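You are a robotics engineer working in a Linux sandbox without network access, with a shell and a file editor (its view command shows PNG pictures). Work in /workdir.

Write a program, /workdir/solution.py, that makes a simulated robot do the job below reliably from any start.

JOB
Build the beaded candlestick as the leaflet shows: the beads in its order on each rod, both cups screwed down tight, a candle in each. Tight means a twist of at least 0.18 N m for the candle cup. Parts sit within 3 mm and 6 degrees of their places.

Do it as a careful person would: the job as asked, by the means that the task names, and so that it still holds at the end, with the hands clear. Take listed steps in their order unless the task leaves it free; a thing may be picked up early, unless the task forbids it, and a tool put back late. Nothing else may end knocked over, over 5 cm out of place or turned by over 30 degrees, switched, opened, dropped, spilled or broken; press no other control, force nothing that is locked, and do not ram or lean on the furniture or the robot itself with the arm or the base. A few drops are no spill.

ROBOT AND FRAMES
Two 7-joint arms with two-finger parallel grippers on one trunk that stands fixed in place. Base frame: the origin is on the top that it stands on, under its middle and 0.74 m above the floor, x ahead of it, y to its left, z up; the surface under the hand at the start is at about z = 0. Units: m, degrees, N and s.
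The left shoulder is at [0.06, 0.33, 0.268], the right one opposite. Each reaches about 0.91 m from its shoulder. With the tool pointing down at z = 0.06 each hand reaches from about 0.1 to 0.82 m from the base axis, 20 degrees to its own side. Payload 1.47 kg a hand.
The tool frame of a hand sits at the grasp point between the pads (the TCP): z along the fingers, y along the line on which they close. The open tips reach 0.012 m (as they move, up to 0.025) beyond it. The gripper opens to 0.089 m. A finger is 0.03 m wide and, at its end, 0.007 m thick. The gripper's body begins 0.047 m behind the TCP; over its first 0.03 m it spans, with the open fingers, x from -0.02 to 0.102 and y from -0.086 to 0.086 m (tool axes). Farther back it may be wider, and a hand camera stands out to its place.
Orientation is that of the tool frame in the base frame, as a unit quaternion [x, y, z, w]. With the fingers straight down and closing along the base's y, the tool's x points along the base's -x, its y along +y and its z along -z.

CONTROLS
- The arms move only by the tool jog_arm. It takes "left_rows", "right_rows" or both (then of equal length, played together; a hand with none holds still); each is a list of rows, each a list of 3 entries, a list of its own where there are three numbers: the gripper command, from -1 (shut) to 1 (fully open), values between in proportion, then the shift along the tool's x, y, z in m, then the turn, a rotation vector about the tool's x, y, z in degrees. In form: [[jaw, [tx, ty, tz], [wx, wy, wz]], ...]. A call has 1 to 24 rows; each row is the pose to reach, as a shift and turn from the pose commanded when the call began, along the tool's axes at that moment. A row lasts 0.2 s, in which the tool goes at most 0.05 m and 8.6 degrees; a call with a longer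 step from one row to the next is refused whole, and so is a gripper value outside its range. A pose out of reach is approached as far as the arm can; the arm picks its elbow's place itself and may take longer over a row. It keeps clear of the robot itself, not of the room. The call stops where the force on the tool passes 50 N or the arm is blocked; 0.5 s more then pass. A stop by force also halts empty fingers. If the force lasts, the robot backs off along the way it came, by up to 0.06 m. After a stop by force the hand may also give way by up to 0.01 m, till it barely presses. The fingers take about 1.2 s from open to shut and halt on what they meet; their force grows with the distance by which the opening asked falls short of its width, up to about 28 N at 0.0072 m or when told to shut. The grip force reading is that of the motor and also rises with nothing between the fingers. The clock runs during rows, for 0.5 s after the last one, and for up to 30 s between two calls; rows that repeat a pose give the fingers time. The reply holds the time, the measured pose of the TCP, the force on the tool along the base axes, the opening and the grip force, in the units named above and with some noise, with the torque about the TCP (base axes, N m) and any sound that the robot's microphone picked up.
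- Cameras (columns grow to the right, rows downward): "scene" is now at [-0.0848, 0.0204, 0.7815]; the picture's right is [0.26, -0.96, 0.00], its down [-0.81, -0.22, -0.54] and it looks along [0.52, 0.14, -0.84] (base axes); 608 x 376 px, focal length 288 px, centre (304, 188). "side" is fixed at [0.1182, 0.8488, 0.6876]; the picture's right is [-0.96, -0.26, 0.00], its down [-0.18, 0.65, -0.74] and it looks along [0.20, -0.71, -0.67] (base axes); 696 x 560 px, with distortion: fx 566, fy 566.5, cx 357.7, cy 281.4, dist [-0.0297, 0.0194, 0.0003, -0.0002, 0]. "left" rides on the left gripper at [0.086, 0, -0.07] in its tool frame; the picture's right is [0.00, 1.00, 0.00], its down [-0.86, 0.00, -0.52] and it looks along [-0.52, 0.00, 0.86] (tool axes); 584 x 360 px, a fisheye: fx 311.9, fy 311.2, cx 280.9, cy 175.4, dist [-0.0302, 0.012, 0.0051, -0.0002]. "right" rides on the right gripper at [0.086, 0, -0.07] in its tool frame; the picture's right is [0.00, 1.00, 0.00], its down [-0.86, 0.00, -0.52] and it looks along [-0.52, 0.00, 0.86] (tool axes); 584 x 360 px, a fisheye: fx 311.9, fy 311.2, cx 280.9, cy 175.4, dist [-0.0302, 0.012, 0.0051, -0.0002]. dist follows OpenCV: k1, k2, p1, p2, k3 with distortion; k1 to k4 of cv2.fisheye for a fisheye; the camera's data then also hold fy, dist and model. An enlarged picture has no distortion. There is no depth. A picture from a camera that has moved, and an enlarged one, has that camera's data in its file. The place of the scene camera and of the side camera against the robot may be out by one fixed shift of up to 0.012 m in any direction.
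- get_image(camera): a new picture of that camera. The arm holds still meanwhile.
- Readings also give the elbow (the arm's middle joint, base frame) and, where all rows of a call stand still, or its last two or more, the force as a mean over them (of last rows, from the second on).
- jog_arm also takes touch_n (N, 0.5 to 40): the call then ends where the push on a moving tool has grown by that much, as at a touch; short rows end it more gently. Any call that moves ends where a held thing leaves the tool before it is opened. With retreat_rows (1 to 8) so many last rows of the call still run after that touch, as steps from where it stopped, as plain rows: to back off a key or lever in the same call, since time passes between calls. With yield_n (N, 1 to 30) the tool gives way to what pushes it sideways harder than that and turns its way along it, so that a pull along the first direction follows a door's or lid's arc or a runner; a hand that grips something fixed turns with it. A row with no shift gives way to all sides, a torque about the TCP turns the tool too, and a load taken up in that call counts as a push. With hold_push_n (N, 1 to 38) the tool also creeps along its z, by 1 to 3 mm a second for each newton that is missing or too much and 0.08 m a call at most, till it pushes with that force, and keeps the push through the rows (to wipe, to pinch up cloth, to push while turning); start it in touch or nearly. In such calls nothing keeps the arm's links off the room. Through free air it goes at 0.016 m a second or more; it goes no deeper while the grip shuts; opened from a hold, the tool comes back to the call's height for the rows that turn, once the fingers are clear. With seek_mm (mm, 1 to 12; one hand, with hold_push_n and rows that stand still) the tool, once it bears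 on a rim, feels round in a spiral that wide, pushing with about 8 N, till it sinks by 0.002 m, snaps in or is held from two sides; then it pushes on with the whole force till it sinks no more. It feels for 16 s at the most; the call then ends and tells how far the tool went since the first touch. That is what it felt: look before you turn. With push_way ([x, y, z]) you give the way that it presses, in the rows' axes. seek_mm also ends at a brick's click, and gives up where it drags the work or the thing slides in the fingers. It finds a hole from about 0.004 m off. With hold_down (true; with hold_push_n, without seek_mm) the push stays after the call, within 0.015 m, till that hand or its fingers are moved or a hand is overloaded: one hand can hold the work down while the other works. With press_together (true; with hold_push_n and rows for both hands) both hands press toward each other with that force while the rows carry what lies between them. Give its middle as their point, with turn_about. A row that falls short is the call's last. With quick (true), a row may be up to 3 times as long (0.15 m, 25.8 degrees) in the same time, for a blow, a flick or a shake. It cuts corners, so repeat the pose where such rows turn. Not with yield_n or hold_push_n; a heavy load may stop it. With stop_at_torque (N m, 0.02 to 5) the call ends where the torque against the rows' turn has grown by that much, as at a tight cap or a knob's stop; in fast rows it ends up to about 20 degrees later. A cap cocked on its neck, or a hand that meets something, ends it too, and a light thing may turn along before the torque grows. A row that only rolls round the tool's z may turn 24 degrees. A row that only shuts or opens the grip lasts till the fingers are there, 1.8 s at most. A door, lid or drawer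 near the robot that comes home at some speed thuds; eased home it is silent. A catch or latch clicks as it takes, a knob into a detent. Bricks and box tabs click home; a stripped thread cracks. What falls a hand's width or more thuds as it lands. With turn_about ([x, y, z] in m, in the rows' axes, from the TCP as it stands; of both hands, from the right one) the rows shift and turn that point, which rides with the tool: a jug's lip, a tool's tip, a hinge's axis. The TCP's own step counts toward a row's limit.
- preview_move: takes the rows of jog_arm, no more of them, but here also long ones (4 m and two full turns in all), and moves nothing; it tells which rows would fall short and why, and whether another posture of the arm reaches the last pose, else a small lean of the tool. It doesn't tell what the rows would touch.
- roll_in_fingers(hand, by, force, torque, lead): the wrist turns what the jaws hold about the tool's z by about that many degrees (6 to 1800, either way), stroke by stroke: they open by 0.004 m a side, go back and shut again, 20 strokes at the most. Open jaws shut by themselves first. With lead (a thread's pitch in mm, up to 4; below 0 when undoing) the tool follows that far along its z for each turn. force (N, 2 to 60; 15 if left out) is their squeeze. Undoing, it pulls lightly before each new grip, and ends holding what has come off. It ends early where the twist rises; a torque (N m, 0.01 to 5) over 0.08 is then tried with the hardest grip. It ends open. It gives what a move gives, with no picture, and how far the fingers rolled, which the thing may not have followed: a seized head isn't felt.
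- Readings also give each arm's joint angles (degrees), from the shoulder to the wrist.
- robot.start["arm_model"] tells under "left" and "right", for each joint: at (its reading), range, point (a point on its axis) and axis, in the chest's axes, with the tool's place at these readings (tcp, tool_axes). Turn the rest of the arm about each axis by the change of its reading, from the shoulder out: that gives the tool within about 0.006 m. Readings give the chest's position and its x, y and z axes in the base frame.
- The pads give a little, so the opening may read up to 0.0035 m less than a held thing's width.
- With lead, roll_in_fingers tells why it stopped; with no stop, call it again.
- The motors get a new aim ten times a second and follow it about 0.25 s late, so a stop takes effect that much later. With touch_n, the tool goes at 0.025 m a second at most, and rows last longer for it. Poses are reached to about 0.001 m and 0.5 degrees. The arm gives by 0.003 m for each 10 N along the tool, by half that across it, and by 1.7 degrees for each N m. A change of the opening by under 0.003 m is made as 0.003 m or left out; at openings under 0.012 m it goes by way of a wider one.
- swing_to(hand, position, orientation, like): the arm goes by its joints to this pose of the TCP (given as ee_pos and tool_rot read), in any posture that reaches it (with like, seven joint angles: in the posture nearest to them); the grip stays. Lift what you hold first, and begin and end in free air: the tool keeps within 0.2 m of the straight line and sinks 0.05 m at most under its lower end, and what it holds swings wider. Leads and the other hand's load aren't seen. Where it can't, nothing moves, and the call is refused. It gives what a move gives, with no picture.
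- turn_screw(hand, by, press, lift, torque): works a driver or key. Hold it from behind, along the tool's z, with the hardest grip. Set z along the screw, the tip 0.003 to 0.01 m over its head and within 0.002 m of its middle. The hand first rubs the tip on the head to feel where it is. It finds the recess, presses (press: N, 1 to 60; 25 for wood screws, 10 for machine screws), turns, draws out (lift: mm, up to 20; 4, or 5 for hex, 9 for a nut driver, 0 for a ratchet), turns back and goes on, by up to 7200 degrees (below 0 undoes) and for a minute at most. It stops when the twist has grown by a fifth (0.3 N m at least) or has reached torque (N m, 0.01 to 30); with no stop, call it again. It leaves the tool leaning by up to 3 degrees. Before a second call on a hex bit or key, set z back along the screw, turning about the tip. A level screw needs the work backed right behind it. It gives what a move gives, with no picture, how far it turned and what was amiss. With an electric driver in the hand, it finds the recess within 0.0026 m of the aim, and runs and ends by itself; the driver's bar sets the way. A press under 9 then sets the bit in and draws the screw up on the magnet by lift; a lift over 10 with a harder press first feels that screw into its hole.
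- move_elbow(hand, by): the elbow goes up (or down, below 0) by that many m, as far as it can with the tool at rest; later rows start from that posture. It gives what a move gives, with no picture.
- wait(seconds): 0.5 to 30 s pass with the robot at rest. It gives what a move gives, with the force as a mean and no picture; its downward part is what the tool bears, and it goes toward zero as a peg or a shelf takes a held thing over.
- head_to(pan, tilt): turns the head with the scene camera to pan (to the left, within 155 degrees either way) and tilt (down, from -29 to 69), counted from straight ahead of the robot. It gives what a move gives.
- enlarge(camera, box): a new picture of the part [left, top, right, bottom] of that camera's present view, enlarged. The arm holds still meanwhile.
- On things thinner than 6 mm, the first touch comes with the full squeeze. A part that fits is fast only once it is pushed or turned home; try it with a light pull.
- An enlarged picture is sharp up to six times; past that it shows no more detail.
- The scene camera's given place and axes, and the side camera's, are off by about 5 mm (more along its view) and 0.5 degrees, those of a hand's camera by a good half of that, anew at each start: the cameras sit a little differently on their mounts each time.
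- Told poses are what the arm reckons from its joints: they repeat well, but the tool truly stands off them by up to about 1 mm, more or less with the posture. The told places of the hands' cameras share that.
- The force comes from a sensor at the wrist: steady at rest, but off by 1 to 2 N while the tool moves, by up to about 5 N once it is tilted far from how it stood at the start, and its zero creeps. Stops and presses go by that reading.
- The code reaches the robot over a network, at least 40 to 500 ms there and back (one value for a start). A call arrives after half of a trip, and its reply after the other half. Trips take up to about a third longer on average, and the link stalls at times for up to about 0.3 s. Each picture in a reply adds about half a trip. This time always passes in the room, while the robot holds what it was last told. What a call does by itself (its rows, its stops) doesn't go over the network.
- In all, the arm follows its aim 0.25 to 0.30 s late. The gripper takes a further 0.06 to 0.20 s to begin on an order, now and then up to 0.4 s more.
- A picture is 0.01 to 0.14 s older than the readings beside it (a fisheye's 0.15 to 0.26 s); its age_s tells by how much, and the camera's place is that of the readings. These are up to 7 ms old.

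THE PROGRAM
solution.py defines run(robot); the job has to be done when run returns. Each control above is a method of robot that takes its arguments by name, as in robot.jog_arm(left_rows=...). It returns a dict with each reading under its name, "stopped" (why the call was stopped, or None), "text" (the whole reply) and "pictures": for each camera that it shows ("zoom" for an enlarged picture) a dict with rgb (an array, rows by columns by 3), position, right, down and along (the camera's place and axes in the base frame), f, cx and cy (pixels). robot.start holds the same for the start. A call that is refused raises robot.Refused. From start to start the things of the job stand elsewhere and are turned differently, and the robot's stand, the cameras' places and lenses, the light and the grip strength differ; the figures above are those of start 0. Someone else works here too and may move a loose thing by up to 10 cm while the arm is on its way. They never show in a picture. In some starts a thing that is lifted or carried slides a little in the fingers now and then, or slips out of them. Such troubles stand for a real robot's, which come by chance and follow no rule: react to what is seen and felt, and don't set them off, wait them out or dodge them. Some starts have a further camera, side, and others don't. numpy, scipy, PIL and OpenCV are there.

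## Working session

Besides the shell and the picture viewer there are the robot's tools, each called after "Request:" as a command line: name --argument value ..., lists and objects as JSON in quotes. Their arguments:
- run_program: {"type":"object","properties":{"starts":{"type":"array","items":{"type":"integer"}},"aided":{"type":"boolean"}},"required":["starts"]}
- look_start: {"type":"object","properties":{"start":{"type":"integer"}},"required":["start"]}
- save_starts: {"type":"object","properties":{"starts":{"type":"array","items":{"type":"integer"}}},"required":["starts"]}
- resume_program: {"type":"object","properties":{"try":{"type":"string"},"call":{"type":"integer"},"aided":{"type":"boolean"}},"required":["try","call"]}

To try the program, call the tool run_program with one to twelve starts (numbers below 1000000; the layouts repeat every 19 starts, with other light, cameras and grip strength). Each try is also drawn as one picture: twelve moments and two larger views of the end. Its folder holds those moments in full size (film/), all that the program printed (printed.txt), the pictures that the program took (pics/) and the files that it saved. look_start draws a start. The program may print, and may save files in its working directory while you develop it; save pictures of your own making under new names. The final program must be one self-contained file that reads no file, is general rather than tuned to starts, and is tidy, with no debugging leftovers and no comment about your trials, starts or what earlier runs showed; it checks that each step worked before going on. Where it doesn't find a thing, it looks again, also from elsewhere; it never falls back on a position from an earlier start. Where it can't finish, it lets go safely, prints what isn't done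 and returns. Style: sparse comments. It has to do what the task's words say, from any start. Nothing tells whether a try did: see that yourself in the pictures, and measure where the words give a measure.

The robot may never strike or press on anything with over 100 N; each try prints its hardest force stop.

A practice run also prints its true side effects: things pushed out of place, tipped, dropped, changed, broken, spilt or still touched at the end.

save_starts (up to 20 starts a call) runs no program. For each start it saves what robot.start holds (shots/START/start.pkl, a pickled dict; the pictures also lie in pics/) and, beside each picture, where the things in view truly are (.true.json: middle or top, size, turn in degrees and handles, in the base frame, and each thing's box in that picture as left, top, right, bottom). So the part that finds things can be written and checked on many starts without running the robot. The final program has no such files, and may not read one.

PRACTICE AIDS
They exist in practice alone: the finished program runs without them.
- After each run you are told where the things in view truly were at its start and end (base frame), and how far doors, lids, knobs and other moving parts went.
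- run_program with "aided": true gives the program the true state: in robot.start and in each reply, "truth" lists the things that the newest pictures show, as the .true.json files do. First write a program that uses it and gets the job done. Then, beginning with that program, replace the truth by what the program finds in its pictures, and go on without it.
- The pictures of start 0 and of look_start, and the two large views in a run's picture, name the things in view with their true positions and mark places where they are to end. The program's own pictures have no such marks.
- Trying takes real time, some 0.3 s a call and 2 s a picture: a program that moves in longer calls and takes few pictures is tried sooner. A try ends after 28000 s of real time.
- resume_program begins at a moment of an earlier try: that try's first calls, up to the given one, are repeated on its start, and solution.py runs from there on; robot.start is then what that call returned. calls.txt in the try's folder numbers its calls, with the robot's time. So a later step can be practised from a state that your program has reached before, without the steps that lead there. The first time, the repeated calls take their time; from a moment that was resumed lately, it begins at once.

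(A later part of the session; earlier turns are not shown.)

```bash
cd /workdir && sed -n 1,380p src/70_job.py
```

```text
# ---------------------------------------------------------------- the job

STATIONS = {"left": (0.62, 0.52, 0.42, 0.32, 0.22, 0.12), "right": (0.02, -0.08, -0.18, -0.28, -0.36)}
TILES = ([85, 0, 290, 205], [272, 0, 477, 205])
TIGHT_TWIST, ASKED_TWIST = 0.22, 0.3


class Lost(Trouble):
    """Something isn't where it was last seen."""


class Job:
    def __init__(self, robot):
        self.rig, self.world = Rig(robot), None
        self.held, self.calibrated = dict.fromkeys(HANDS), set()

    # getting about

    def space(self, hand, things=None, other_arm=None):
        return Space(hand, self.world.room, self.world.slabs, self.world.things() if things is None else things,
                     self.rig.balls(other(hand)) if other_arm is None else other_arm)

    def spaces(self, but=None, spare=0.0):
        """Each arm's free space while the other one rests, and under None that of a hand alone."""
        things = self.world.things(but)
        spaces = {hand: self.space(hand, things, whole_arm_balls(other(hand), REST[other(hand)], FULL_OPEN) + (0, 0, 0, spare))
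                  for hand in HANDS}
        return {**spaces, None: self.space("left", things, np.zeros((0, 4)))}

    def boxes(self, hand):
        return self.held[hand].boxes if self.held[hand] else hand_boxes(self.rig.width(hand))

    def near(self):
        return {hand: self.rig.joints(hand) for hand in HANDS}

    def swing(self, hand, q):
        self.rig.swing(self.space(hand), self.world.headroom(), q, self.boxes(hand))

    def go(self, hand, poses):
        """Swings to the best of some (place, axes, cost)."""
        space, boxes, options = self.space(hand), self.boxes(hand), []
        for p, R, extra in poses:
            if space.hand_gap(np.array([p]), R, boxes)[0] > 0.01:
                q, cost = ranked_postures(space, p, R, boxes, self.rig.joints(hand))
                options += list(zip(cost[:1] + extra, q))
        for _, q in sorted(options, key=lambda option: option[0])[:4]:
            with suppress(Trouble):
                return self.swing(hand, q)
        raise Trouble(f"the {hand} hand finds no way")

    def park(self, hand):
        if np.abs(self.rig.joints(hand) - REST[hand]).max() > 0.15:
            try:
                self.swing(hand, REST[hand])
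            except Trouble:
                self.swing(hand, REST[hand])

    def is_clear(self, space, waypoints, R):
        """Whether hand and arm get through straight moves from here."""
        hand, boxes = space.hand, self.boxes(space.hand)
        q, (at, R0) = self.rig.joints(hand), self.rig.aim[hand]
        ends = np.array([at, waypoints[-1]])
        tight = np.maximum(space.hand_gap(ends, np.array([R0, R]), boxes), (-1, 0)) - 0.001
        for p in waypoints:
            line = np.linspace(at, p, int(np.linalg.norm(p - at) / 0.008) + 2)[1:]
            need = (tight + 0.1 * np.maximum(np.linalg.norm(line[:, None] - ends, axis=2) - 0.015, 0)).min(1)
            if (space.hand_gap(line, R, boxes) < np.minimum(need, 0.007)).any():
                return False
            at, (q, share) = p, follow_line(space, q, p, R, boxes)
            if share < 1:
                return False
        return True

    def way_to(self, space, p, R):
        """Waypoints to a place nearby, straight or over what is between; or None."""
        at = self.rig.aim[space.hand][0]
        arches = [[np.r_[at[:2], z], np.r_[p[:2], z], p] for z in max(at[2], p[2]) + np.array([0, 0.04, 0.1])]
        return next((way for way in [[p]] + arches if self.is_clear(space, way, R)), None)

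    def feel_along(self, hand, way, R, touch_n=6):
        for p in way:
            stop = self.rig.line(hand, p, R, touch_n=touch_n)
            self.check_hold(hand)
            if stop:
                raise (Trouble if stop == FELL_SHORT else Lost)(f"the {hand} hand was stopped: {stop}")

    def travel(self, approach, places, R):
        """Takes a hand to the first of the places that it has a way to, if need be by its approach's posture."""
        hand = approach.hand
        for afresh in (False, True):
            if afresh:
                self.rise(hand)
                self.swing(hand, approach.q)
            for p in places:
                way = self.way_to(self.space(hand), p, R)
                if way:
                    return self.feel_along(hand, way, R)
        raise Trouble("no clear line for the hand")

    def rise(self, hand):
        """Lifts a hand till it is above the rods, or as far as it gets: straight up, or aslant away from the robot."""
        (p, R), boxes, space = self.rig.aim[hand], self.boxes(hand), self.space(hand)
        height = self.world.stand.top + 0.02 - p[2] - (box_corners(boxes) @ R[2]).min()
        if height < 0.005:
            return
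        first, ways = p + min(0.012, height) * UP, []
        q = follow_line(space, self.rig.joints(hand), first, R, boxes)[0]
        for slant in (0, 0.4, 1, 2):
            line = first + np.outer(np.arange(0, max(p[2] + height - first[2], 0) + 0.005, 0.005), away_from_robot(p, slant))
            gap = space.hand_gap(line, R, boxes, 0.01)
            last = line[np.cumprod(gap > min(gap[0] - 0.002, 0.003)).sum() - 1]
            last = first + follow_line(space, q, last, R, boxes)[1] * (last - first)
            ways.append((last[2] - 0.01 * slant, [first, last] if slant else [last]))
        for place in max(ways, key=lambda way: way[0])[1]:
            stop = self.rig.line(hand, place, touch_n=12)
            self.check_hold(hand)
            if stop and stop != FELL_SHORT:
                raise Lost(f"the {hand} hand caught on something")

    def check_hold(self, hand):
        hold = self.held[hand]
        if hold and ("left the tool" in str(self.rig.state.get("stopped"))
                     or self.rig.width(hand) < 0.6 * min(2 * hold.kind.radius, hold.kind.height)):
            self.held[hand] = None
            raise Lost(f"the {hold.kind.name} slipped out of the fingers")

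    # looking

    def peek(self, hand, bases, R, targets, before=()):
        """Moves to where the targets show, near one of the bases and away from earlier views, and takes a picture."""
        ring = np.vstack([(0, 0, 0), circles([(r, 0) for r in (0.02, 0.033, 0.046, 0.06, 0.075)], 12)[0]])
        places, hold, space = (np.array(bases)[:, None] + ring).reshape(-1, 3), self.held[hand], self.space(hand)
        balls = hold.balls if hold else ()
        cost = 8 * np.linalg.norm(places - bases[0], axis=1) - 4 * visible_share(places, R, self.boxes(hand), balls, targets)
        for view in before:
            middle = targets.mean(0)
            cost += 0.08 * np.maximum(20 - angle_between(unit(places + R @ MOUNT_AT - middle), unit(view.at - middle)), 0)
        cost[space.hand_gap(places, R, self.boxes(hand)) < 0.007] = np.inf
        for i in np.argsort(cost)[:min(30, np.isfinite(cost).sum())]:
            way = self.way_to(space, places[i], R)
            if way:
                self.feel_along(hand, way, R)
                p, R = self.rig.pose(hand)
                shown = targets.mean(0) + 0.01 * CORNERS + (targets - targets.mean(0))[:, None]
                return self.rig.look(hand, np.vstack([shown.reshape(-1, 3)] + ([p + hold.hull @ R.T] if hold else [])))
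        raise Trouble("no place to look from")

    def side_view(self, hand, at, yaw):
        """A picture of a place from above the rods, looking roughly toward a yaw."""
        self.park(other(hand))
        drop, poses = self.world.stand.top + 0.12 - at[2], []
        for turn, tilt in product(range(-60, 60, 20), (10, 0)):
            R = tool_down(yaw + turn, tilt)
            sight = R @ MOUNT_AXES[2]
            poses.append((at + sight * drop / sight[2] - R @ MOUNT_AT, R, 0.01 * abs(turn)))
        self.go(hand, poses)
        return self.rig.look(hand, at + 0.045 * CORNERS)

    def read_room(self):
        views = []
        for pan, tilt in ((8, 60), (-10, 52), (25, 52)):
            self.rig.call("head_to", pan=pan, tilt=tilt)
            views.append(self.rig.enlarge("scene", [60, 40, 548, 342]))
            side = side_wall(views)
            back = side and back_wall(views, side)
            if back:
                leaflet = find_leaflet(views, np.array([back - 0.235, side + 0.687, 0]), (0.07, 0.11), 0.004)
                return Room(side + 0.015, back, *leaflet)
        raise Trouble("the walls weren't found")

    def measure_wall(self):
        """The right elbow works close to the side wall, so the right hand has a closer look at it."""
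        room = self.world.room
        self.go("right", [((0.33, -0.28, 0.42) - R @ MOUNT_AT, R, abs(turn) * 0.03) for turn in range(-30, 31, 15)
                          for R in [tool_down(turn - 90, -16)]])
        wall = side_wall([self.rig.enlarge("right", [90, 0, 470, 200])])
        if wall and abs(wall - room.side_wall) < 0.05:
            room.side_wall = wall + 0.003

    def calibrate(self, hand):
        rig, views = self.rig, []
        for opening, sides in ((FULL_OPEN, (1, -1)), (0.03, (0,))):
            width = rig.grip(hand, opening)
            p, R = rig.pose(hand)
            for side in sides:
                middle = (0, side * (width / 2 + 0.003), tip_reach(width) - 0.016)
                views.append(rig.look(hand, p + (middle + CORNERS * (0.013, 0.022, 0.013)) @ R.T))
        offset, share = mount_error(views)
        if share > 0.3:
            rig.offset[hand] = offset
            self.calibrated.add(hand)

    def tiles(self, hand, sway):
        """Pictures of one hand's half of the table from above."""
        views = []
        for i, y in enumerate(STATIONS[hand]):
            camera = np.array([0.31 + 0.05 * (-1) ** (i + sway), y + 0.02 * math.sin(2 * sway), 0.38])
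            with suppress(Trouble):
                self.go(hand, [(camera - R @ MOUNT_AT, R, abs(turn) * 0.03) for yaw, turn in product((90, -90), range(-30, 31, 15))
                               for R in [tool_down(yaw + turn, -16)]])
                if hand not in self.calibrated:
                    self.calibrate(hand)
                if not self.held[hand] and self.rig.opening[hand] < FULL_OPEN:
                    self.rig.grip(hand, FULL_OPEN)
                views += [self.rig.enlarge(hand, box) for box in TILES]
        if not views:
            raise Trouble(f"the {hand} hand can't look at the table")
        self.rig.grey[hand] = table_tone(views)
        for view in views:
            view.grey = np.r_[np.median(tones(view.rgb[::8, ::8])[..., 0]), self.rig.grey[hand][1:]]
        return [view.without(1.15 * self.held[hand].hull) for view in views] if self.held[hand] else views

    def survey(self):
        world, room, views = self.world, self.world.room, []
        for hand in HANDS:
            self.park(other(hand))
            views += self.tiles(hand, world.surveys)
        self.park("right")
        room.leaflet, room.leaflet_yaw = find_leaflet(views, room.leaflet, (0.03, 0.03), 0.003)
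        for view in views:
            view.hide_room(room)
        world.read(views, [hold.kind for hold in self.held.values() if hold])
        world.surveys += 1

    # taking parts

    def choose(self, parts, rod):
        """The grasp and approach for one of the parts, fit for putting it on the rod unless that is None."""
        stand = self.world.stand
        placer = None if rod is None else Placer(stand, rod, self.spaces(spare=0.006), self.near(), 0.002)
        styles, found = [(stand.top + 0.025, 0.5, FINGER_PLAY, 0.001), (0.11, 1.2, FINGER_PLAY, 0.001),
                         (0.11, 0, 0.0025, -0.0015), (0.08, 1.2, 0.0025, -0.0015)], []
        for style in styles:
            found += filter(None, [choose_grasp(parts, self.spaces, self.near(), Style(placer, *style))])
            if found and not found[-1][0].part.failed:
                break
        return min(found, key=lambda best: best[0].cost, default=None)

    def pick(self, grasp, down):
        rig, world, hand, part = self.rig, self.world, down.hand, grasp.part
        kind, style = part.kind, grasp.style
        self.park(other(hand))
        rig.grip(hand, grasp.widths[1] + 2 * style.play)
        self.swing(hand, down.q)
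        views, targets = [], part.at + kind.hull[::5] @ frame_on(part.axis).T
        for _ in range(2):
            views.append(self.peek(hand, grasp.p + np.outer((0.055, 0.085, 0.12, 0.17), grasp.lift), grasp.R, targets, views))
        seen = locate_closely(part, views, world.slabs)
        note("seen", kind.name, seen.at, seen.axis, "d", (seen.at - part.at) * 1000, "edges %.2f colour %.2f" % (seen.edges, seen.colour))
        if seen.score < 0.3:
            world.vacant.append(part)
            raise Lost(f"the {kind.name} isn't where it was")
        # A small shift is the survey's own error, which the neighbours share.
        close = np.linalg.norm((seen.at - part.at)[:2]) < 0.004
        shifted = settled(seen, world.slabs, np.r_[(part if close else seen).at[:2], seen.at[2]])
        shift = np.clip(seen.at - shifted.at, (-1, -1, -0.001), (1, 1, 0.0003))
        shifted.failed, shifted.seen_closely = part.failed, True
        world.parts[world.parts.index(part)] = shifted
        space = self.spaces(shifted)[None]
        alike = [option for option in grasp_options(shifted, space, style._replace(least=min(0, style.least)))
                 if np.trace(option.R.T @ grasp.R) > 2.88]
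        if style.placer:
            alike = [option for option in alike if option.hold.axis @ grasp.hold.axis > 0.999
                     and abs((option.hold.at - grasp.hold.at) @ grasp.hold.axis) < 0.008 and style.placer.deepest(option.hold)]
        alike = with_clearance(alike, space)
        if not alike:
            if not part.seen_closely:
                shifted.failed = list(part.failed)
            raise Trouble(f"the {kind.name} lies otherwise than it seemed")
        grasp = min(alike, key=lambda option: option.cost + 60 * np.linalg.norm(option.hold.at - grasp.hold.at)
                    + 3 - np.trace(option.R.T @ grasp.R))
        (least, most), p, R = grasp.widths, grasp.p + shift, grasp.R
        if abs(rig.opening[hand] - most - 2 * style.play) > 0.001:
            rig.grip(hand, most + 2 * style.play)
        self.travel(down, p + np.outer((0.05, 0.08, down.high[2] - down.low[2]), grasp.lift), R)
        rig.line(hand, p, touch_n=5)
        note("down", (rig.pose(hand)[0] - p) * 1000, rig.force(hand), "hold", grasp.hold.at, grasp.hold.axis)
        if rig.pose(hand)[0][2] > p[2] + 0.002:
            raise Trouble(f"the fingers didn't get round the {kind.name}")
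        width = rig.grip(hand, 0)
        note("grip", width, rig.force(hand))
        if not least - 0.0025 < width < most + 0.0025:
            rig.grip(hand, max(most, width) + 2 * style.play)
            raise Lost(f"the fingers missed the {kind.name}")
        p, R = rig.pose(hand)
        self.held[hand] = Hold(kind, (seen.at - p) @ R * (1, 0, 1), grasp.hold.axis, 3.0 if seen.axis[2] == 1 else 10.0)
        world.parts.remove(shifted)
        self.rise(hand)

    def set_down(self, hand):
        """Puts the held part on a free spot of the table, as near upright as the hand gets it."""
        rig, world, hold = self.rig, self.world, self.held[hand]
        space, spots = self.space(hand), TABLE[48:180:8, ::8].reshape(-1, 3)
        spots = spots[np.linalg.norm(spots - SHOULDER[hand] * (1, 1, 0), axis=1) < 0.55]
        room = np.minimum.reduce([ball_gaps(as_balls(spots, 0)[:, None], np.vstack([space.things[::3], TRUNK_BALLS])),
                                  world.room.gap(spots)] + [slab.outside(spots) for slab in world.slabs])
        spots = spots[np.argsort(-np.minimum(room, 0.08) + 0.1 * np.abs(spots - (0.33, 0.1, 0)).sum(1))[:6]]
        turns = [tool_down(0, tilt) for tilt in sorted(range(-70, 71, 5), key=abs)]
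        ups = [(R @ hold.axis)[2] for R in turns]
        tilts = np.degrees(np.arccos(np.clip(np.abs(ups) if hold.kind.is_bead else ups, -1, 1)))
        unsteady = tilts if hold.kind is DISH else np.minimum(tilts, np.abs(tilts - 90) + 6)
        for k, spot, yaw in product(np.argsort(unsteady.round(), kind="stable"), spots, np.radians(np.arange(0, 360, 30))):
            R = about(2, yaw) @ turns[k]
            low = spot - R @ hold.at + hold.kind.depth_below(R @ hold.axis) * UP
            low[2] = max(low[2], -(box_corners(hold.releasing) @ R[2]).min())
            if space.hand_gap(low + np.outer((0.001, 0.05, 0.1, 0.2), UP), R, hold.releasing, 0.01).min() > 0.008:
                down = approach(space, low, R, (world.stand.top + 0.025) * UP, hold.boxes, rig.joints(hand))
                if down:
                    self.swing(hand, down.q)
                    rig.line(hand, low + 0.006 * UP, touch_n=4)
                    rig.line(hand, low, speed=0.01, touch_n=3)
                    self.let_go(hand)
                    return
        raise Trouble("no room to put the part down")

    def let_go(self, hand):
        self.rig.grip(hand, max(self.rig.width(hand), 2 * self.held[hand].kind.radius) + 2 * FINGER_PLAY)
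        self.held[hand] = None
        self.rise(hand)

    def in_the_way(self, wanted):
        """The fewest near neighbours without which one of the wanted parts could be taken, the last of them first."""
        everything = self.world.parts
        apart = {part: min(np.linalg.norm(part.at - other.at) for other in wanted) for part in everything if part not in wanted}
        near = [part for part in sorted(apart, key=apart.get) if apart[part] < 0.13][:5]
        try:
            for count in range(1, len(near) + 1):
                self.world.parts = [part for part in everything if part not in near[:count]]
                if self.choose(wanted, None):
                    return near[:count][::-1]
        finally:
            self.world.parts = everything
        return []

    def shift_board(self, part):
        """Slides a board a little way off a part at its edge, by a bare peg."""
        rig, world, shut, spaces = self.rig, self.world, hand_boxes(0), self.spaces()
        k = np.argmin([board.outside(part.at) for board in world.boards])
        board = world.boards[k]
        if abs(board.outside(part.at)) > 0.03 or world.board_shifts[k] == 2:
            return
        local = board.local(part.at)
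        edge = np.argmax(np.abs(local) - board.half)
        way = -np.sign(local[edge]) * about(2, board.yaw)[:, edge]
        pegs = sorted(world.on_board(k, PEGS), key=lambda peg: np.linalg.norm(np.cross(peg - part.at, way)) - 0.2 * peg @ way)
        for peg, yaw, hand in product(pegs, range(0, 360, 90), HANDS):
            R = tool_down(math.degrees(board.yaw) + yaw)
            p = peg + (tip_reach(0) + 0.0025) * UP - (0.007 + (box_corners(shut)[:16] @ (way @ R)).max()) * way
            end = p + 0.028 * way
            places = np.vstack([np.linspace(p, p + 0.2 * UP, 12), end + 0.03 * UP])
            down = (spaces[hand].hand_gap(places, R, shut, 0.01).min() > 0.003
                    and approach(spaces[hand], p, R, (world.stand.top + 0.025) * UP, shut, rig.joints(hand)))
            if down:
                self.park(other(hand))
                rig.grip(hand, 0)
                self.swing(hand, down.q)
                self.feel_along(hand, [p], R)
                world.board_shifts[k] += 1
                part.failed.clear()
                stop = rig.line(hand, end, speed=0.02, touch_n=12)
                note("shift", peg, stop, rig.force(hand))
                rig.line(hand, rig.aim[hand][0] - 0.003 * way)
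                raise Lost("a board was moved to get at a part")

    def fetch(self, kind, rod):
        """Takes a part of a kind; or moves one, or what is in its way, to where it can be taken."""
        parts = [part for part in self.world.parts if part.kind is kind]
        if not parts:
            raise Lost(f"no {kind.name} is to be seen")
        best = self.choose(parts, rod)
        if not best or best[0].cost > 3:
            rough = self.choose(parts, None)
            best = rough if rough and (not best or rough[0].cost < best[0].cost - 1.5) else best
        best = best or next(filter(None, (self.choose([part], None) for part in self.in_the_way(parts))), None)
        for part in parts:
            if not best or part is best[0].part and len(part.failed) > 2:
                self.shift_board(part)
        if not best:
```

```bash
cd /workdir && sed -n 380,730p src/70_job.py
```

```text
        if not best:
            raise Lost(f"no {kind.name} can be gripped")
        grasp, down = best
        note("grasp", kind.name, down.hand, "at", grasp.part.at, grasp.part.axis, "cost %.2f" % grasp.cost, "z", grasp.R[:, 2], bool(grasp.style.placer))
        try:
            self.pick(grasp, down)
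        except Trouble:
            grasp.part.failed.append((grasp.R, grasp.lift))
            raise
        if not grasp.style.placer:
            self.set_down(down.hand)
            raise Lost(f"a {grasp.part.kind.name} was moved to get at it")

    # putting parts on

    def aim_at(self, hand, rod, onto):
        """Looks at the rod's mouth and at the held part; returns how far above its nominal height the mouth is likely to be."""
        stand, hold = self.world.stand, self.held[hand]
        shape, at = stand.landmark(rod)
        targets = at + shape.hull[::3] + 0.003 * unit(shape.hull[::3] * (1, 1, 0))
        tried, views, misses = [], [], 0
        while len(tried) < 5:
            low, before = (stand.top + 0.005 - stand.mouth(rod)[2]) * bool(views), hold.bottom
            tried.append(self.peek(hand, onto.high - np.outer((low, low / 2, -0.02), UP), onto.R, targets, tried))
            hold.at, hold.axis, share = locate_held(hold, tried[-1:])
            view = tried[-1].without(hold.at + 1.05 * (hold.hull - hold.at))
            seen = locate_upright(shape, views + [view], at, 0.009)
            note("aim", "hold", hold.at * 1000, hold.axis, "%.2f" % share, "mouth", seen.at, (seen.at - at) * 1000, "%.2f" % seen.share)
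            if seen.share > 0.3:
                views, fit, misses = views + [view], seen, 0
                if len(views) > 1 and share > 0.25 and np.linalg.norm(hold.bottom - before) < 0.0012:
                    break
            elif (misses := misses + 1) > 1:
                raise Lost("the rod isn't where it was")
        if share < 0.25:
            raise Trouble(f"the {hold.kind.name} doesn't show well in the fingers")
        stand.tips[rod][:2] = fit.at[:2]
        return 0.3 * (fit.at[2] - at[2])

    def put_on(self, hand, rod):
        rig, stand, hold = self.rig, self.world.stand, self.held[hand]
        kind = hold.kind
        self.park(other(hand))
        onto = Placer(stand, rod, self.spaces(), self.near()).plan(hand, hold)
        if not onto:
            hold.failures += 9
            raise Trouble(f"the {kind.name} can't go on as it is held")
        self.swing(hand, onto.q)
        higher = self.aim_at(hand, rod, onto)
        if angle_between(onto.R @ hold.axis, UP) > 15:
            raise Trouble(f"the {kind.name} has turned in the fingers")
        R, placer = turn_between(onto.R @ hold.axis, UP) @ onto.R, Placer(stand, rod, self.spaces(), self.near())
        self.travel(onto, placer.tcp(hold, R, placer.mouth[2] + np.array([0.02, 0.03, 0.045])), R)
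        lowest = placer.lowest(hand, hold, rig.joints(hand), R, (rig.aim[hand][0] + R @ hold.bottom)[2])
        if lowest is None:
            raise Trouble(f"the {kind.name} can't be lowered as it is held")
        self.thread(hand, placer, R, lowest, higher)
        stand.stacks[rod].append(kind)
        self.let_go(hand)
        self.confirm(hand, rod)

    def thread(self, hand, placer, R, lowest, higher):
        """Feels the held part into the mouth below it and lowers it."""
        rig, hold = self.rig, self.held[hand]
        kind, top, trim, free = hold.kind, placer.mouth[2], higher * UP, rig.force(hand)
        entered = 0.0018 if kind is CUP else 0.0045
        deep_enough = max(entered, top - placer.heights(kind)[0] - 0.006)

        def lower(z, **options):
            stop = rig.line(hand, placer.tcp(hold, R, z) + trim, R, **options)
            self.check_hold(hand)
            p, turned = rig.pose(hand)
            off = placer.mouth + higher * UP - (p + turned @ hold.bottom)
            if stop == FELL_SHORT and off[2] < deep_enough and rig.force(hand)[2] < free[2] + 2.5:
                hold.barred.append(R)
                raise Trouble(f"the arm can't bring the {kind.name} down")
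            return stop, off

        trim[:2] += lower(top + 0.009, speed=0.05, touch_n=5)[1][:2]
        free = rig.force(hand)
        for force in (4.5, 4.5, 7) if kind is CUP else (7, 10, 13):
            stop, off = lower(max(top - 0.008, lowest), speed=0.01, touch_n=force)
            push, touch, sight = rig.force(hand) - free, rig.pose(hand)[0], unit(hold.at - MOUNT_AT)
            note("enter", bool(stop), off * 1000, push)
            if off[2] > entered:
                break
            if off[2] < -0.001 and (R @ sight)[2] < -0.4:
                # An early touch shows that the part is farther along the camera's sight than was thought.
                farther = sight * off[2] / (R @ sight)[2]
                hold.at, hold.taken = hold.at + farther, (hold.taken[0] + farther, hold.taken[1])
            else:
                # Leaning on the mouth's chamfer tells which way its middle lies.
                lower(top - off[2] - 0.003, speed=0.01)
                note("lean", rig.force(hand) - free)
                trim[:2] += np.clip(0.0006 * (rig.force(hand) - free)[:2], -0.001, 0.001)
            if kind is CUP and self.thread_takes(hand, touch, free):
                break
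            rig.line(hand, touch + 0.005 * UP, R)
            lower(top + 0.004, speed=0.05)
        else:
            raise Trouble(f"the {kind.name} didn't go on")
        if kind is CUP:
            return
        for _ in range(3):
            if np.linalg.norm(push[:2]) > 1.2:
                trim[:2] += 0.0007 * unit(push[:2])
            stop, off = lower(lowest, touch_n=6)
            push = rig.force(hand) - free
            note("lower", bool(stop), off * 1000, push, "fall %.3f" % (top + higher - off[2] - placer.seat))
            if not stop or top - off[2] < lowest + 0.005:
                break
        if off[2] < deep_enough:
            raise Trouble(f"the {kind.name} stuck near the mouth")

    def thread_takes(self, hand, touch, free):
        """Turns the held cup a little under a push; a light pull then tells whether it is on the thread."""
        rig, R, turn = self.rig, self.rig.aim[hand][1], about(2, -0.07)
        turned = touch + (R - turn @ R) @ self.held[hand].at
        rig.line(hand, touch - 0.003 * UP, speed=0.01)
        for rise in (-0.003, 0.0025):
            rig.line(hand, turned + rise * UP, turn @ R, speed=0.01)
        pull = free[2] - rig.force(hand)[2]
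        note("pull", pull)
        rig.line(hand, turned)
        return pull > 2

    def confirm(self, hand, rod):
        """Sees that the newest part sits on its rod; in doubt, looks from other sides and for the base."""
        stand, (p, R), views = self.world.stand, self.rig.aim[hand], []
        for attempt in range(8):
            if attempt == 5:
                self.survey()
            part = stand.parts(rod)[-1]
            targets = part.at + part.kind.hull[::5]
            with suppress(Trouble):
                if attempt < 2:
                    views.append(self.peek(hand, p + np.outer((0, 0.03), UP), R, targets, views))
                else:
                    views = [self.side_view(hand, part.at, 120 * attempt)]
                if sits_at(part, views):
                    return
        raise Lost(f"the {stand.stacks[rod].pop().name} didn't stay on")

    def recover(self, trouble, attempt):
        note("TROUBLE", trouble)
        lost = isinstance(trouble, Lost) or attempt % 3 == 2
        for hand in HANDS:
            try:
                self.rise(hand)
                self.check_hold(hand)
            except Lost:
                lost = True
        for hand, hold in self.held.items():
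            if hold:
                hold.failures += 1
                if hold.failures > 3:
                    self.set_down(hand)
                    lost = True
        if lost:
            self.survey()

    def persist(self, step):
        """Runs a step till it works, looking again after each trouble."""
        for attempt in range(15):
            try:
                return step()
            except Trouble as trouble:
                reason = trouble
            with suppress(Trouble):
                self.recover(reason, attempt)
        raise reason

    def add(self, rod):
        """Brings the next part of the leaflet onto a rod."""
        stack = self.world.stand.stacks[rod]
        kind, count = (LEAFLET_ORDER[rod] + (CANDLE,))[len(stack)], len(stack)

        def step():
            for hand, hold in self.held.items():
                if hold and hold.kind is not kind:
                    self.set_down(hand)
                    raise Lost("a part was put down")
            if len(stack) == count:
                if not any(self.held.values()):
                    self.fetch(kind, rod)
                self.put_on(next(hand for hand in HANDS if self.held[hand]), rod)
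            if kind is CUP:
                self.tighten(rod)

        self.persist(step)

    # screwing the cups down

    def plan_screwing(self, rod):
        """The approaches of the hand that turns the cup and of the one that holds the base down."""
        stand, shut = self.world.stand, hand_boxes(0)
        cup, plate, rise = stand.parts(rod)[-1], stand.plate, stand.top + 0.025
        low, boxes = cup.at + 0.024 * UP, hand_boxes(2 * CUP.radius + 0.012)
        sweep = as_balls(low + circles([(0.085, 0.076), (0.04, 0.06), (0.04, 0.12)], 16)[0], 0.035)
        things, corners, presses = self.world.things(), box_corners(shut)[:16], []
        spots = list(product((-0.012, 0, 0.012), (0.028, -0.028))) + list(product((0.081, -0.081), (0.018, 0, -0.018)))
        for (x, y), yaw, tilt, roll in product(spots, range(0, 360, 30), (30, 42, 54), range(0, 360, 90)):
            R = tool_down(math.degrees(plate.yaw) + yaw, tilt) @ about(2, math.radians(roll))
            tips = corners @ R.T
            p = plate.world((x, y), plate.top) - tips[tips[:, 2] < tips[:, 2].min() + 0.002].mean(0)
            presses.append((p, R))
        space = self.space("left", np.vstack([things, sweep]), np.zeros((0, 4)))
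        p, R = (np.array(column) for column in zip(*presses))
        gap = np.min([space.hand_gap(p + 0.012 * UP - back * R[:, :, 2], R, shut, 0.01) for back in (0, 0.03, 0.07, 0.12)], 0)
        presses = [presses[i] for i in np.argsort(-gap)[:(gap > 0.008).sum()]]
        best, best_cost = None, np.inf
        for hand, space in list(self.spaces().items())[:2]:
            overs = [approach(space, low, tool_down(yaw), 0.07 * UP, boxes, self.rig.joints(hand)) for yaw in range(0, 360, 30)]
            overs = [over._replace(cost=over.cost + 0.3 * abs(over.q[6])) for over in overs if over]
            if not overs:
                continue
            over, helper = min(overs, key=lambda over: over.cost), other(hand)
            arm = whole_arm_balls(hand, over.q, 0.04) + (0, 0, 0, 0.015)
            space, found = self.space(helper, things, np.vstack([arm, arm - (0, 0, 0.07, 0), sweep])), 0
            for p, R in presses:
                high = p + 0.012 * UP - 0.16 * R[:, 2]
                if found < 12 and space.hand_gap(np.linspace(p + 0.012 * UP, high, 6), R, shut, 0.01).min() > 0.008:
                    press = approach(space, p, R, high - p, shut, self.rig.joints(helper))
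                    found += bool(press)
                    if press and over.cost + press.cost < best_cost:
                        best, best_cost = (over, press), over.cost + press.cost
        if not best:
            raise Trouble("the hands can't both get at the candlestick")
        return best

    def twist(self, hand):
        """Turns the cup on with the hardest grip, in small steps, and returns the greatest twist that it stood."""
        rig = self.rig
        opening = rig.opening[hand]
        if abs(rig.grip(hand, 0) - 2 * CUP.radius) > 0.003:
            rig.grip(hand, opening)
            raise Lost("the cup isn't between the fingers")
        before, twists = rig.twist(hand), [0.0]
        while len(twists) < 18 and twists[-1] < ASKED_TWIST:
            rig.call("jog_arm", **{hand + "_rows": [[-1, [0, 0, 0], [0, 0, 0.7]]] * 2})
            twists.append(rig.twist(hand) - before)
        note("twist", np.round(twists, 2))
        rig.grip(hand, opening)
        rig.aim[hand] = rig.pose(hand)
        return max(twists)

    def screw(self, hand, rod):
        """Rolls the cup down its thread till it is tight."""
        rig, stand = self.rig, self.world.stand
        for _ in range(8):
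            reply = rig.call("roll_in_fingers", hand=hand, by=1080, lead=1, torque=ASKED_TWIST, force=15)
            rig.aim[hand], rig.opening[hand] = rig.pose(hand), rig.width(hand)
            stand.turned[rod] += abs(reply.get("fingers rolled", 0))
            note("rolled", reply.get("fingers rolled"), stand.turned[rod], reply["stopped"], rig.pose(hand)[0], rig.force(other(hand)))
            if reply["stopped"] and self.twist(hand) > TIGHT_TWIST:
                stand.tight[rod] = True
                return
            if stand.turned[rod] > 2 * THREAD_DEGREES:
                break
        raise Trouble("the cup didn't get tight")

    def find_cup(self, views, rod):
        """The fit of the cup on a rod, however far down its thread it is."""
        at = self.world.stand.parts(rod)[-1].at
        return max((locate_upright(CUP, views, at + lift * UP, 0.009) for lift in (0, -0.0025, 0.0025)), key=lambda fit: fit.share)

    def tighten(self, rod):
        rig, stand = self.rig, self.world.stand
        over, press = self.plan_screwing(rod)
        hand, helper = over.hand, press.hand
        note("screw", hand, np.degrees(over.q), "press", press.low, press.R[:, 2], np.degrees(press.q))
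        self.park(helper)
        rig.grip(hand, 2 * CUP.radius + 0.012)
        self.swing(hand, over.q)
        cup, views = stand.parts(rod)[-1], []
        for _ in range(2):
            views.append(self.peek(hand, over.low + np.outer((0.05, 0.08), UP), over.R, cup.at + CUP.hull[::5], views))
        fit = self.find_cup(views, rod)
        note("cup", (fit.at - cup.at) * 1000, "%.2f" % fit.share)
        if fit.share < 0.3:
            raise Lost("the cup isn't where it was")
        stand.tips[rod][:2] = fit.at[:2]
        self.travel(over, [over.low + fit.at - cup.at + 0.05 * UP], over.R)
        rig.grip(helper, 0)
        self.swing(helper, press.q)
        try:
            self.feel_along(helper, [press.low + 0.012 * UP], press.R)
            if not rig.line(helper, press.low - 0.006 * UP, speed=0.01, touch_n=3):
                raise Lost("the base isn't under the finger")
            rig.call("jog_arm", **{helper + "_rows": [[-1, [0, 0, 0], [0, 0, 0]]] * 8},
                     hold_push_n=15, hold_down=True, push_way=(-press.R[2]).tolist())
            rig.aim[helper] = rig.pose(helper)
            note("pressing", rig.pose(helper)[0] - press.low, rig.force(helper))
            last = locate_upright(CUP, [rig.look(hand, fit.at + 1.3 * CUP.hull)], fit.at, 0.004)
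            note("cup again", (last.at - fit.at) * 1000, "%.2f" % last.share)
            self.feel_along(hand, [over.low + (last.at if last.share > 0.3 else fit.at) - cup.at], over.R)
            self.screw(hand, rod)
        finally:
            rig.line(hand, rig.aim[hand][0] + 0.04 * UP, touch_n=12)
            rig.line(helper, rig.aim[helper][0] + 0.012 * UP)
            rig.line(helper, press.high, press.R, touch_n=12)
            self.rise(helper)

    def build(self):
        self.world = World(self.read_room())
        with suppress(Trouble):
            self.park("right")
            self.measure_wall()
        self.persist(self.survey)
        for step in range(len(LEAFLET_ORDER[TALL])):
            for rod in (TALL, SHORT):
                if step < len(LEAFLET_ORDER[rod]):
                    self.add(rod)
        for rod in (SHORT, TALL):
            self.add(rod)

    def finish(self):
        for hand in HANDS:
            with suppress(Trouble):
                self.rise(hand)
                if self.held[hand]:
                    self.set_down(hand)
                self.park(hand)

    def report(self):
        for rod, name in enumerate(ROD_NAMES):
            stand = self.world.stand if self.world else Stand()
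            missing = [kind.name for kind in (LEAFLET_ORDER[rod] + (CANDLE,))[len(stand.stacks[rod]):]]
            if CUP in stand.stacks[rod] and not stand.tight[rod]:
                missing.insert(0, "tightening the cup")
            print(f"{name} rod: " + ("not done: " + ", ".join(missing) if missing else "done"))


def run(robot):
    job = Job(robot)
    try:
        job.build()
    except Trouble as trouble:
        print("Stopped:", trouble)
    if job.world:
        job.finish()
    job.report()
```

```bash
cd /workdir && cat dev/wj.py dev/t9.py dev/t45.py dev/t50.py dev/t51.py dev/t53.py dev/ed.py dev/build.sh dev/common.py dev/src.py dev/lg.sh; cat dev/e.py
```

```text
from cap import *
class Fake: Refused=Exception
def job_at(run,call):
    """A Job with the world of the last survey at or before a call (parked arms)."""
    c=Cap(run); f=Fake(); f.start=c.C[0][2]; j=Job(f)
    n,i,a,k=[it for it in c.items if it[0]=='world' and it[1]<=call][-1]; room,boards,tips,parts=c.dec(a)
    rd=[it for it in c.items if it[0]=='read' and it[1]==i][-1][2]
    w=j.world=World(room); w.boards,w.parts=boards,parts; w.stand.tips=tips; w.stand.stacks=tuple(c.dec(rd[3])); w.stand.tight=rd[4]
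    def swing(hand,q): j.rig.state={**j.rig.state,hand+'_joint angles':np.degrees(q)}
    j.swing=swing
    for h in('right','left'): j.park(h)
    return j
def set_state(j,run,call):
    C=calls(run); j.rig.state=next(c[2] for c in C[call::-1] if 'left_ee_pos' in c[2]); j.rig.aim={h:j.rig.pose(h) for h in HANDS}
def terms(self,q,boxes):
    origins, axes = link_frames(self.hand, q); balls = arm_balls(self.hand, origins, axes)
    moving, far = balls[:, BALL_LINK >= 1], balls[:, BALL_LINK >= 3]
    d=dict(room=(self.room.gap(moving[..., :3])-moving[...,3]).min(1)-.01,table=(moving[..., 2]-0.04-moving[..., 3]).min(1)-0.01,foreign=ball_gaps(moving, self.foreign) - 0.01,robot=ball_gaps(far, self.robot),tall=ball_gaps(far, self.tall) - 0.015,
      fold=ball_gaps(balls[:, BALL_LINK >= 4], balls[:, BALL_LINK <= 1]),hand=boxes_to_balls(origins[6], axes[6], boxes, balls[:, BALL_LINK <= 3]) - 0.01)
    return {k:round(1000*float(v[0])) for k,v in d.items() if v[0]<0.03}
class Free:
    def __init__(s,h): s.hand=h
    def arm_gap(s,q,b): return np.ones(len(q))
from wj import *
def job_for(s):
    if s>=10: return job_at(f'025_start{s}',999)
    f=Fake(); f.start=calls(f'015_start{s}')[0][2]; j=Job(f); j.world=load_world(s)
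    def swing(hand,q): j.rig.state={**j.rig.state,hand+'_joint angles':np.degrees(q)}
    j.swing=swing
    for h in('right','left'): j.park(h)
    return j
if __name__=='__main__':
  for s in map(int,sys.argv[1:]):
    j=job_for(s); st=j.world.stand; line=''; T0=time.time()
    miss=[(t['name'],t['centre']) for t in truth(s) if NAME.get(t['name'].split()[0]) and not any(np.linalg.norm(p.at-t['centre'])<0.008 and p.kind is NAME[t['name'].split()[0]] for p in j.world.parts)]
    line+='n%d miss %s weak %s'%(len(j.world.parts),miss,[(p.kind.name,p.at.round(2),round(p.score,2)) for p in j.world.parts if 0<p.score<0.38])
    steps=[r for i in range(10) for r in(0,1) if i<len(LEAFLET_ORDER[r])]+[1,0]
    for rod in steps:
        kind=(LEAFLET_ORDER[rod]+(CANDLE,))[len(st.stacks[rod])]; t0=time.time()
        parts=[p for p in j.world.parts if p.kind is kind]
        b=j.choose(parts,rod); part=parts[0]
        if not b or b[0].cost>3:
            r=j.choose(parts,None); line+=' | %s direct %s rough %s %s'%(kind.name[:4],b and '%.1f'%b[0].cost,r and '%.1f'%r[0].cost,[(p.at.round(3),p.axis.round(1)) for p in parts] if not(r or b) else '')
            if not b and not r: line+=' WAY %s'%[p.kind.name for p in j.in_the_way(parts)]
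            b=b or r
        if b:
            g,d=b; part=g.part
            if g.style.play<FINGER_PLAY: line+=' | %s tight'%kind.name[:4]
            if g.style.placer:
                pl=Placer(st,rod,j.spaces(),j.near()); o=pl.plan(d.hand,g.hold); fall=(o.low+o.R@g.hold.bottom)[2]-pl.seat
                if fall>0.075: line+=' | %s fall %.0f'%(kind.name[:4],1000*fall)
        j.world.parts.remove(part); st.stacks[rod].append(kind)
        if kind is CUP:
            try: ov,pr=j.plan_screwing(rod); line+=' [%s %.1f %.1f]'%(ov.hand[0],ov.cost,pr.cost)
            except Trouble as e: line+=' [FAIL]'
            st.tight[rod]=True
    print(s,'%.0fs'%(time.time()-T0),line,flush=True)
from wj import *
# first right-arm park: route elbows
for s in range(19):
    run=f'025_start{s}' if s>=10 else f'015_start{s}'
    f=Fake(); f.start=calls(run)[0][2]; j=Job(f)
    if s>=10: room=job_at(run,999).world.room
    else: room=load_world(s).room
    room.side_wall+=0.012
    j.world=World(room); out=[]
    def swing(hand,q):
        sp=j.space(hand,np.vstack([j.world.things(),j.world.headroom()])); r=joint_route(sp,j.rig.joints(hand),q,j.boxes(hand),j.rig.rng)
        if r is None: out.append('none'); raise Trouble()
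        out.append([link_frames(hand,x)[0][2][0].round(2).tolist() for x in r])
    j.swing=swing
    t0=time.time()
    try: j.park('right')
    except Trouble as e: out.append('FAIL')
    print(s,'%.1f wall %.3f'%(time.time()-t0,room.side_wall),out)
from t9 import *
for s in map(int,sys.argv[1:]):
    j=job_for(s); st=j.world.stand
    for rod in(1,0):
        st.stacks[1][:]=LEAFLET_ORDER[1]; st.stacks[0][:]=LEAFLET_ORDER[0][:8] if rod else LEAFLET_ORDER[0]; st.tight[1]=not rod
        j.world.parts=[p for p in j.world.parts if p.kind in(CANDLE,CUP,DISH)]
        t0=time.time()
        try:
            ov,pr=j.plan_screwing(rod); print(s,rod,st.tips[rod].round(2),'%.1fs'%(time.time()-t0),ov.hand,'%.1f %.1f'%(ov.cost,pr.cost),np.degrees(ov.q).round(),np.degrees(pr.q).round(),pr.R[:,2].round(1))
        except Trouble as e: print(s,rod,st.tips[rod].round(2),'FAIL')
from t9 import *
rng=np.random.default_rng(int(sys.argv[1]))
j=job_for(14); st=j.world.stand; j.world.parts=[]; j.world.boards=[]
for n in range(int(sys.argv[2])):
    mid=rng.uniform((0.17,0.07),(0.3,0.19)); yaw=rng.uniform(-65,65)
    st.stand_on(Slab(mid,np.radians(yaw),PLATE_HALF,PLATE_TOP),rng.choice([1,-1])); out=''
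    for rod in(1,0):
        st.stacks[1][:]=LEAFLET_ORDER[1]; st.stacks[0][:]=LEAFLET_ORDER[0][:8] if rod else LEAFLET_ORDER[0]; st.tight[1]=not rod
        try:
            ov,pr=j.plan_screwing(rod); out+=' | %s %s %.1f %.1f q2 %.0f'%(st.tips[rod][:2].round(2),ov.hand[0],ov.cost,pr.cost,np.degrees(ov.q[1]))
        except Trouble as e: out+=' | %s FAIL'%st.tips[rod][:2].round(2)
    print(out,flush=True)
from wj import *
import os
rows=[]
for run in sorted(os.listdir('/workdir/runs')):
    if run[:3] not in sys.argv[1:] or not os.path.exists(f'/workdir/runs/{run}/calls.pkl'): continue
    prev=None
    for i,(n,k,r) in enumerate(calls(run)):
        if n=='swing_to':
            h=k['hand']; ok='left_ee_pos' in r
            rows.append(dict(run=run,i=i,h=h,a=np.array(prev[h+'_joint angles']),like=np.array(k['like']),got=np.array(r[h+'_joint angles']) if ok else None,
               oth=np.array(prev[other(h)+'_joint angles']),w=prev[h+'_gripper_width'],t=r.get('t'),t0=prev['t'],text=r.get('text',r.get('refused')),stopped=r.get('stopped'),direct=last=='swing_to'))
        if 'left_ee_pos' in r: prev=r
        last=n
pickle.dump(rows,open('/tmp/sw.pkl','wb'))
print(len(rows)); print(rows[50]['text'])
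def sub(f,a,b):
    f='/workdir/'+f; s=open(f).read(); assert s.count(a)==1,(f,a,s.count(a)); open(f,'w').write(s.replace(a,b))
def between(f,a,b,new):
    """replace from the start of a up to the start of b (None = end)"""
    f='/workdir/'+f; s=open(f).read(); assert s.count(a)==1,(f,a,s.count(a)); i=s.index(a); j=len(s) if b is None else s.index(b,i+1); open(f,'w').write(s[:i]+new+s[j:])
#!/bin/bash
cd /workdir; cat src/*.py dev/rec.py dev/common.py ${1:-dev/e.py} > solution.py; python3 -c "import ast;ast.parse(open('solution.py').read())"
_run=run
_enl=Rig.enlarge
def _enlarge(self,camera,box):
    v=_enl(self,camera,box); v.index=REC.n; v.offset=self.offset[camera]; v.hidden=None; return v
Rig.enlarge=_enlarge
_wo=View.without
def _without(self,local):
    v=_wo(self,local); v.hidden=local; return v
View.without=_without
CAP=open('cap.pkl','wb')
def _enc(a):
    if isinstance(a,View): return ('View',a.index,a.offset,a.grey,a.hidden)
    if isinstance(a,Kind): return ('Kind',a.name)
    if isinstance(a,Shape): return ('Rod',ROD_ENDS.index(a))
    if isinstance(a,(Part,Hold,Slab,Room)): return (type(a).__name__,{k:_enc(b) for k,b in a.__dict__.items() if k not in('balls','failed')})
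    if isinstance(a,list): return [_enc(b) for b in a]
    return a
def _cap(name):
    f=globals()[name]
    def g(*a,**k):
        pickle.dump((name,REC.n,_enc(list(a)),k),CAP); CAP.flush(); return f(*a,**k)
    globals()[name]=g
for _n in('locate_closely','locate_held','locate_upright'): _cap(_n)
_read=World.read
def _wread(self,views,held):
    pickle.dump(('read',REC.n,_enc([self.room,views,held,[list(s) for s in self.stand.stacks],list(self.stand.tight)]),{}),CAP)
    _read(self,views,held)
    pickle.dump(('world',REC.n,_enc([self.room,self.boards,list(self.stand.tips),self.parts]),{}),CAP); CAP.flush()
    note('survey tips',self.stand.tips,len(self.parts),'weak',[(p.kind.name,p.at.round(3).tolist(),round(float(p.score),2)) for p in self.parts if p.score<0.4])
World.read=_wread
def run(robot):
    global REC
    REC=Rec(robot)
    try: _run(REC)
    except Exception:
        note(traceback.format_exc()); print(traceback.format_exc()[-600:])
    note('END t',REC.last_t); print('calls',REC.n,'t',REC.last_t,'real %.0f'%(time.time()-REC.t0))
import glob,sys
sys.path.insert(0,'/workdir/dev')
for _f in sorted(glob.glob('/workdir/src/*.py')): exec(compile(open(_f).read(),_f,'exec'))
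import pickle,time
def note(*a): pass
from mont import mont
from truth import truth
np.set_printoptions(precision=4,suppress=True,linewidth=200)
def calls(run):
    out=[]
    with open(f'/workdir/runs/{run}/calls.pkl','rb') as f:
        while True:
            try: out.append(pickle.load(f))
            except EOFError: return out
def decode(p):
    p=dict(p); p['rgb']=cv2.imdecode(np.frombuffer(p['rgb'],np.uint8),1)[...,::-1].copy(); return p
def views_of(run,offsets=None):
    """(call index, camera, box, View, state) for each enlarge of a recorded run."""
    class Fake:
        Refused=Exception
    C=calls(run); f=Fake(); f.start=C[0][2]; rig=Rig(f); out=[]
    if offsets: rig.offset.update(offsets)
    for i,(n,k,r) in enumerate(C):
        if 'left_ee_pos' in r: rig.state=r
        if n=='enlarge' and 'refused' not in r:
            f.enlarge=lambda **kk: {'pictures':{'zoom':decode(r['pictures']['zoom'])}}
            v=rig.enlarge(k['camera'],k['box']); v.index=i; v.box=k['box']; v.state=rig.state; out.append(v)
    return out
def ortho(views,x0,x1,y0,y1,res,z):
    X,Y=np.meshgrid(np.arange(x1,x0,-res),np.arange(y1,y0,-res),indexing='ij'); P=np.stack([X,Y,0*X+z],-1)
    best=np.full(X.shape,-1.); img=np.zeros(X.shape+(3,),np.uint8)
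    for v in views:
        w=np.where(v.shows(P),unit(v.at-P)[...,2],-2); m=w>best; img[m]=sample(v.rgb,v.project(P))[m]; best=np.maximum(best,w)
    return img[...,::-1].copy()
#!/usr/bin/env python3
import sys,re
run=sys.argv[1]; a=int(sys.argv[2]) if len(sys.argv)>2 else 0; b=int(sys.argv[3]) if len(sys.argv)>3 else 99999; pat=sys.argv[4] if len(sys.argv)>4 else ''
def short(m):
    x=float(m.group(0)); return ('%.1f'%x if abs(x)>=1.5 else '%.3f'%x).rstrip('0').rstrip('.').replace('0.','.',1) if abs(x)<1 else '%.1f'%x
for l in open(f'/workdir/runs/{run}/log.txt'):
    m=re.match(r'\[(\d+) ',l)
    if m and not a<=int(m.group(1))<=b or not re.search(pat,l): continue
    l=re.sub(r'-?\d+\.\d{3,}',short,l.rstrip()).replace(' bead',''); l=re.sub(' +',' ',l).replace('[ ','[').replace(' ]',']')
    print(re.sub(r'^\[(\d+) \d+s\]',r'\1',l)[:220])
```

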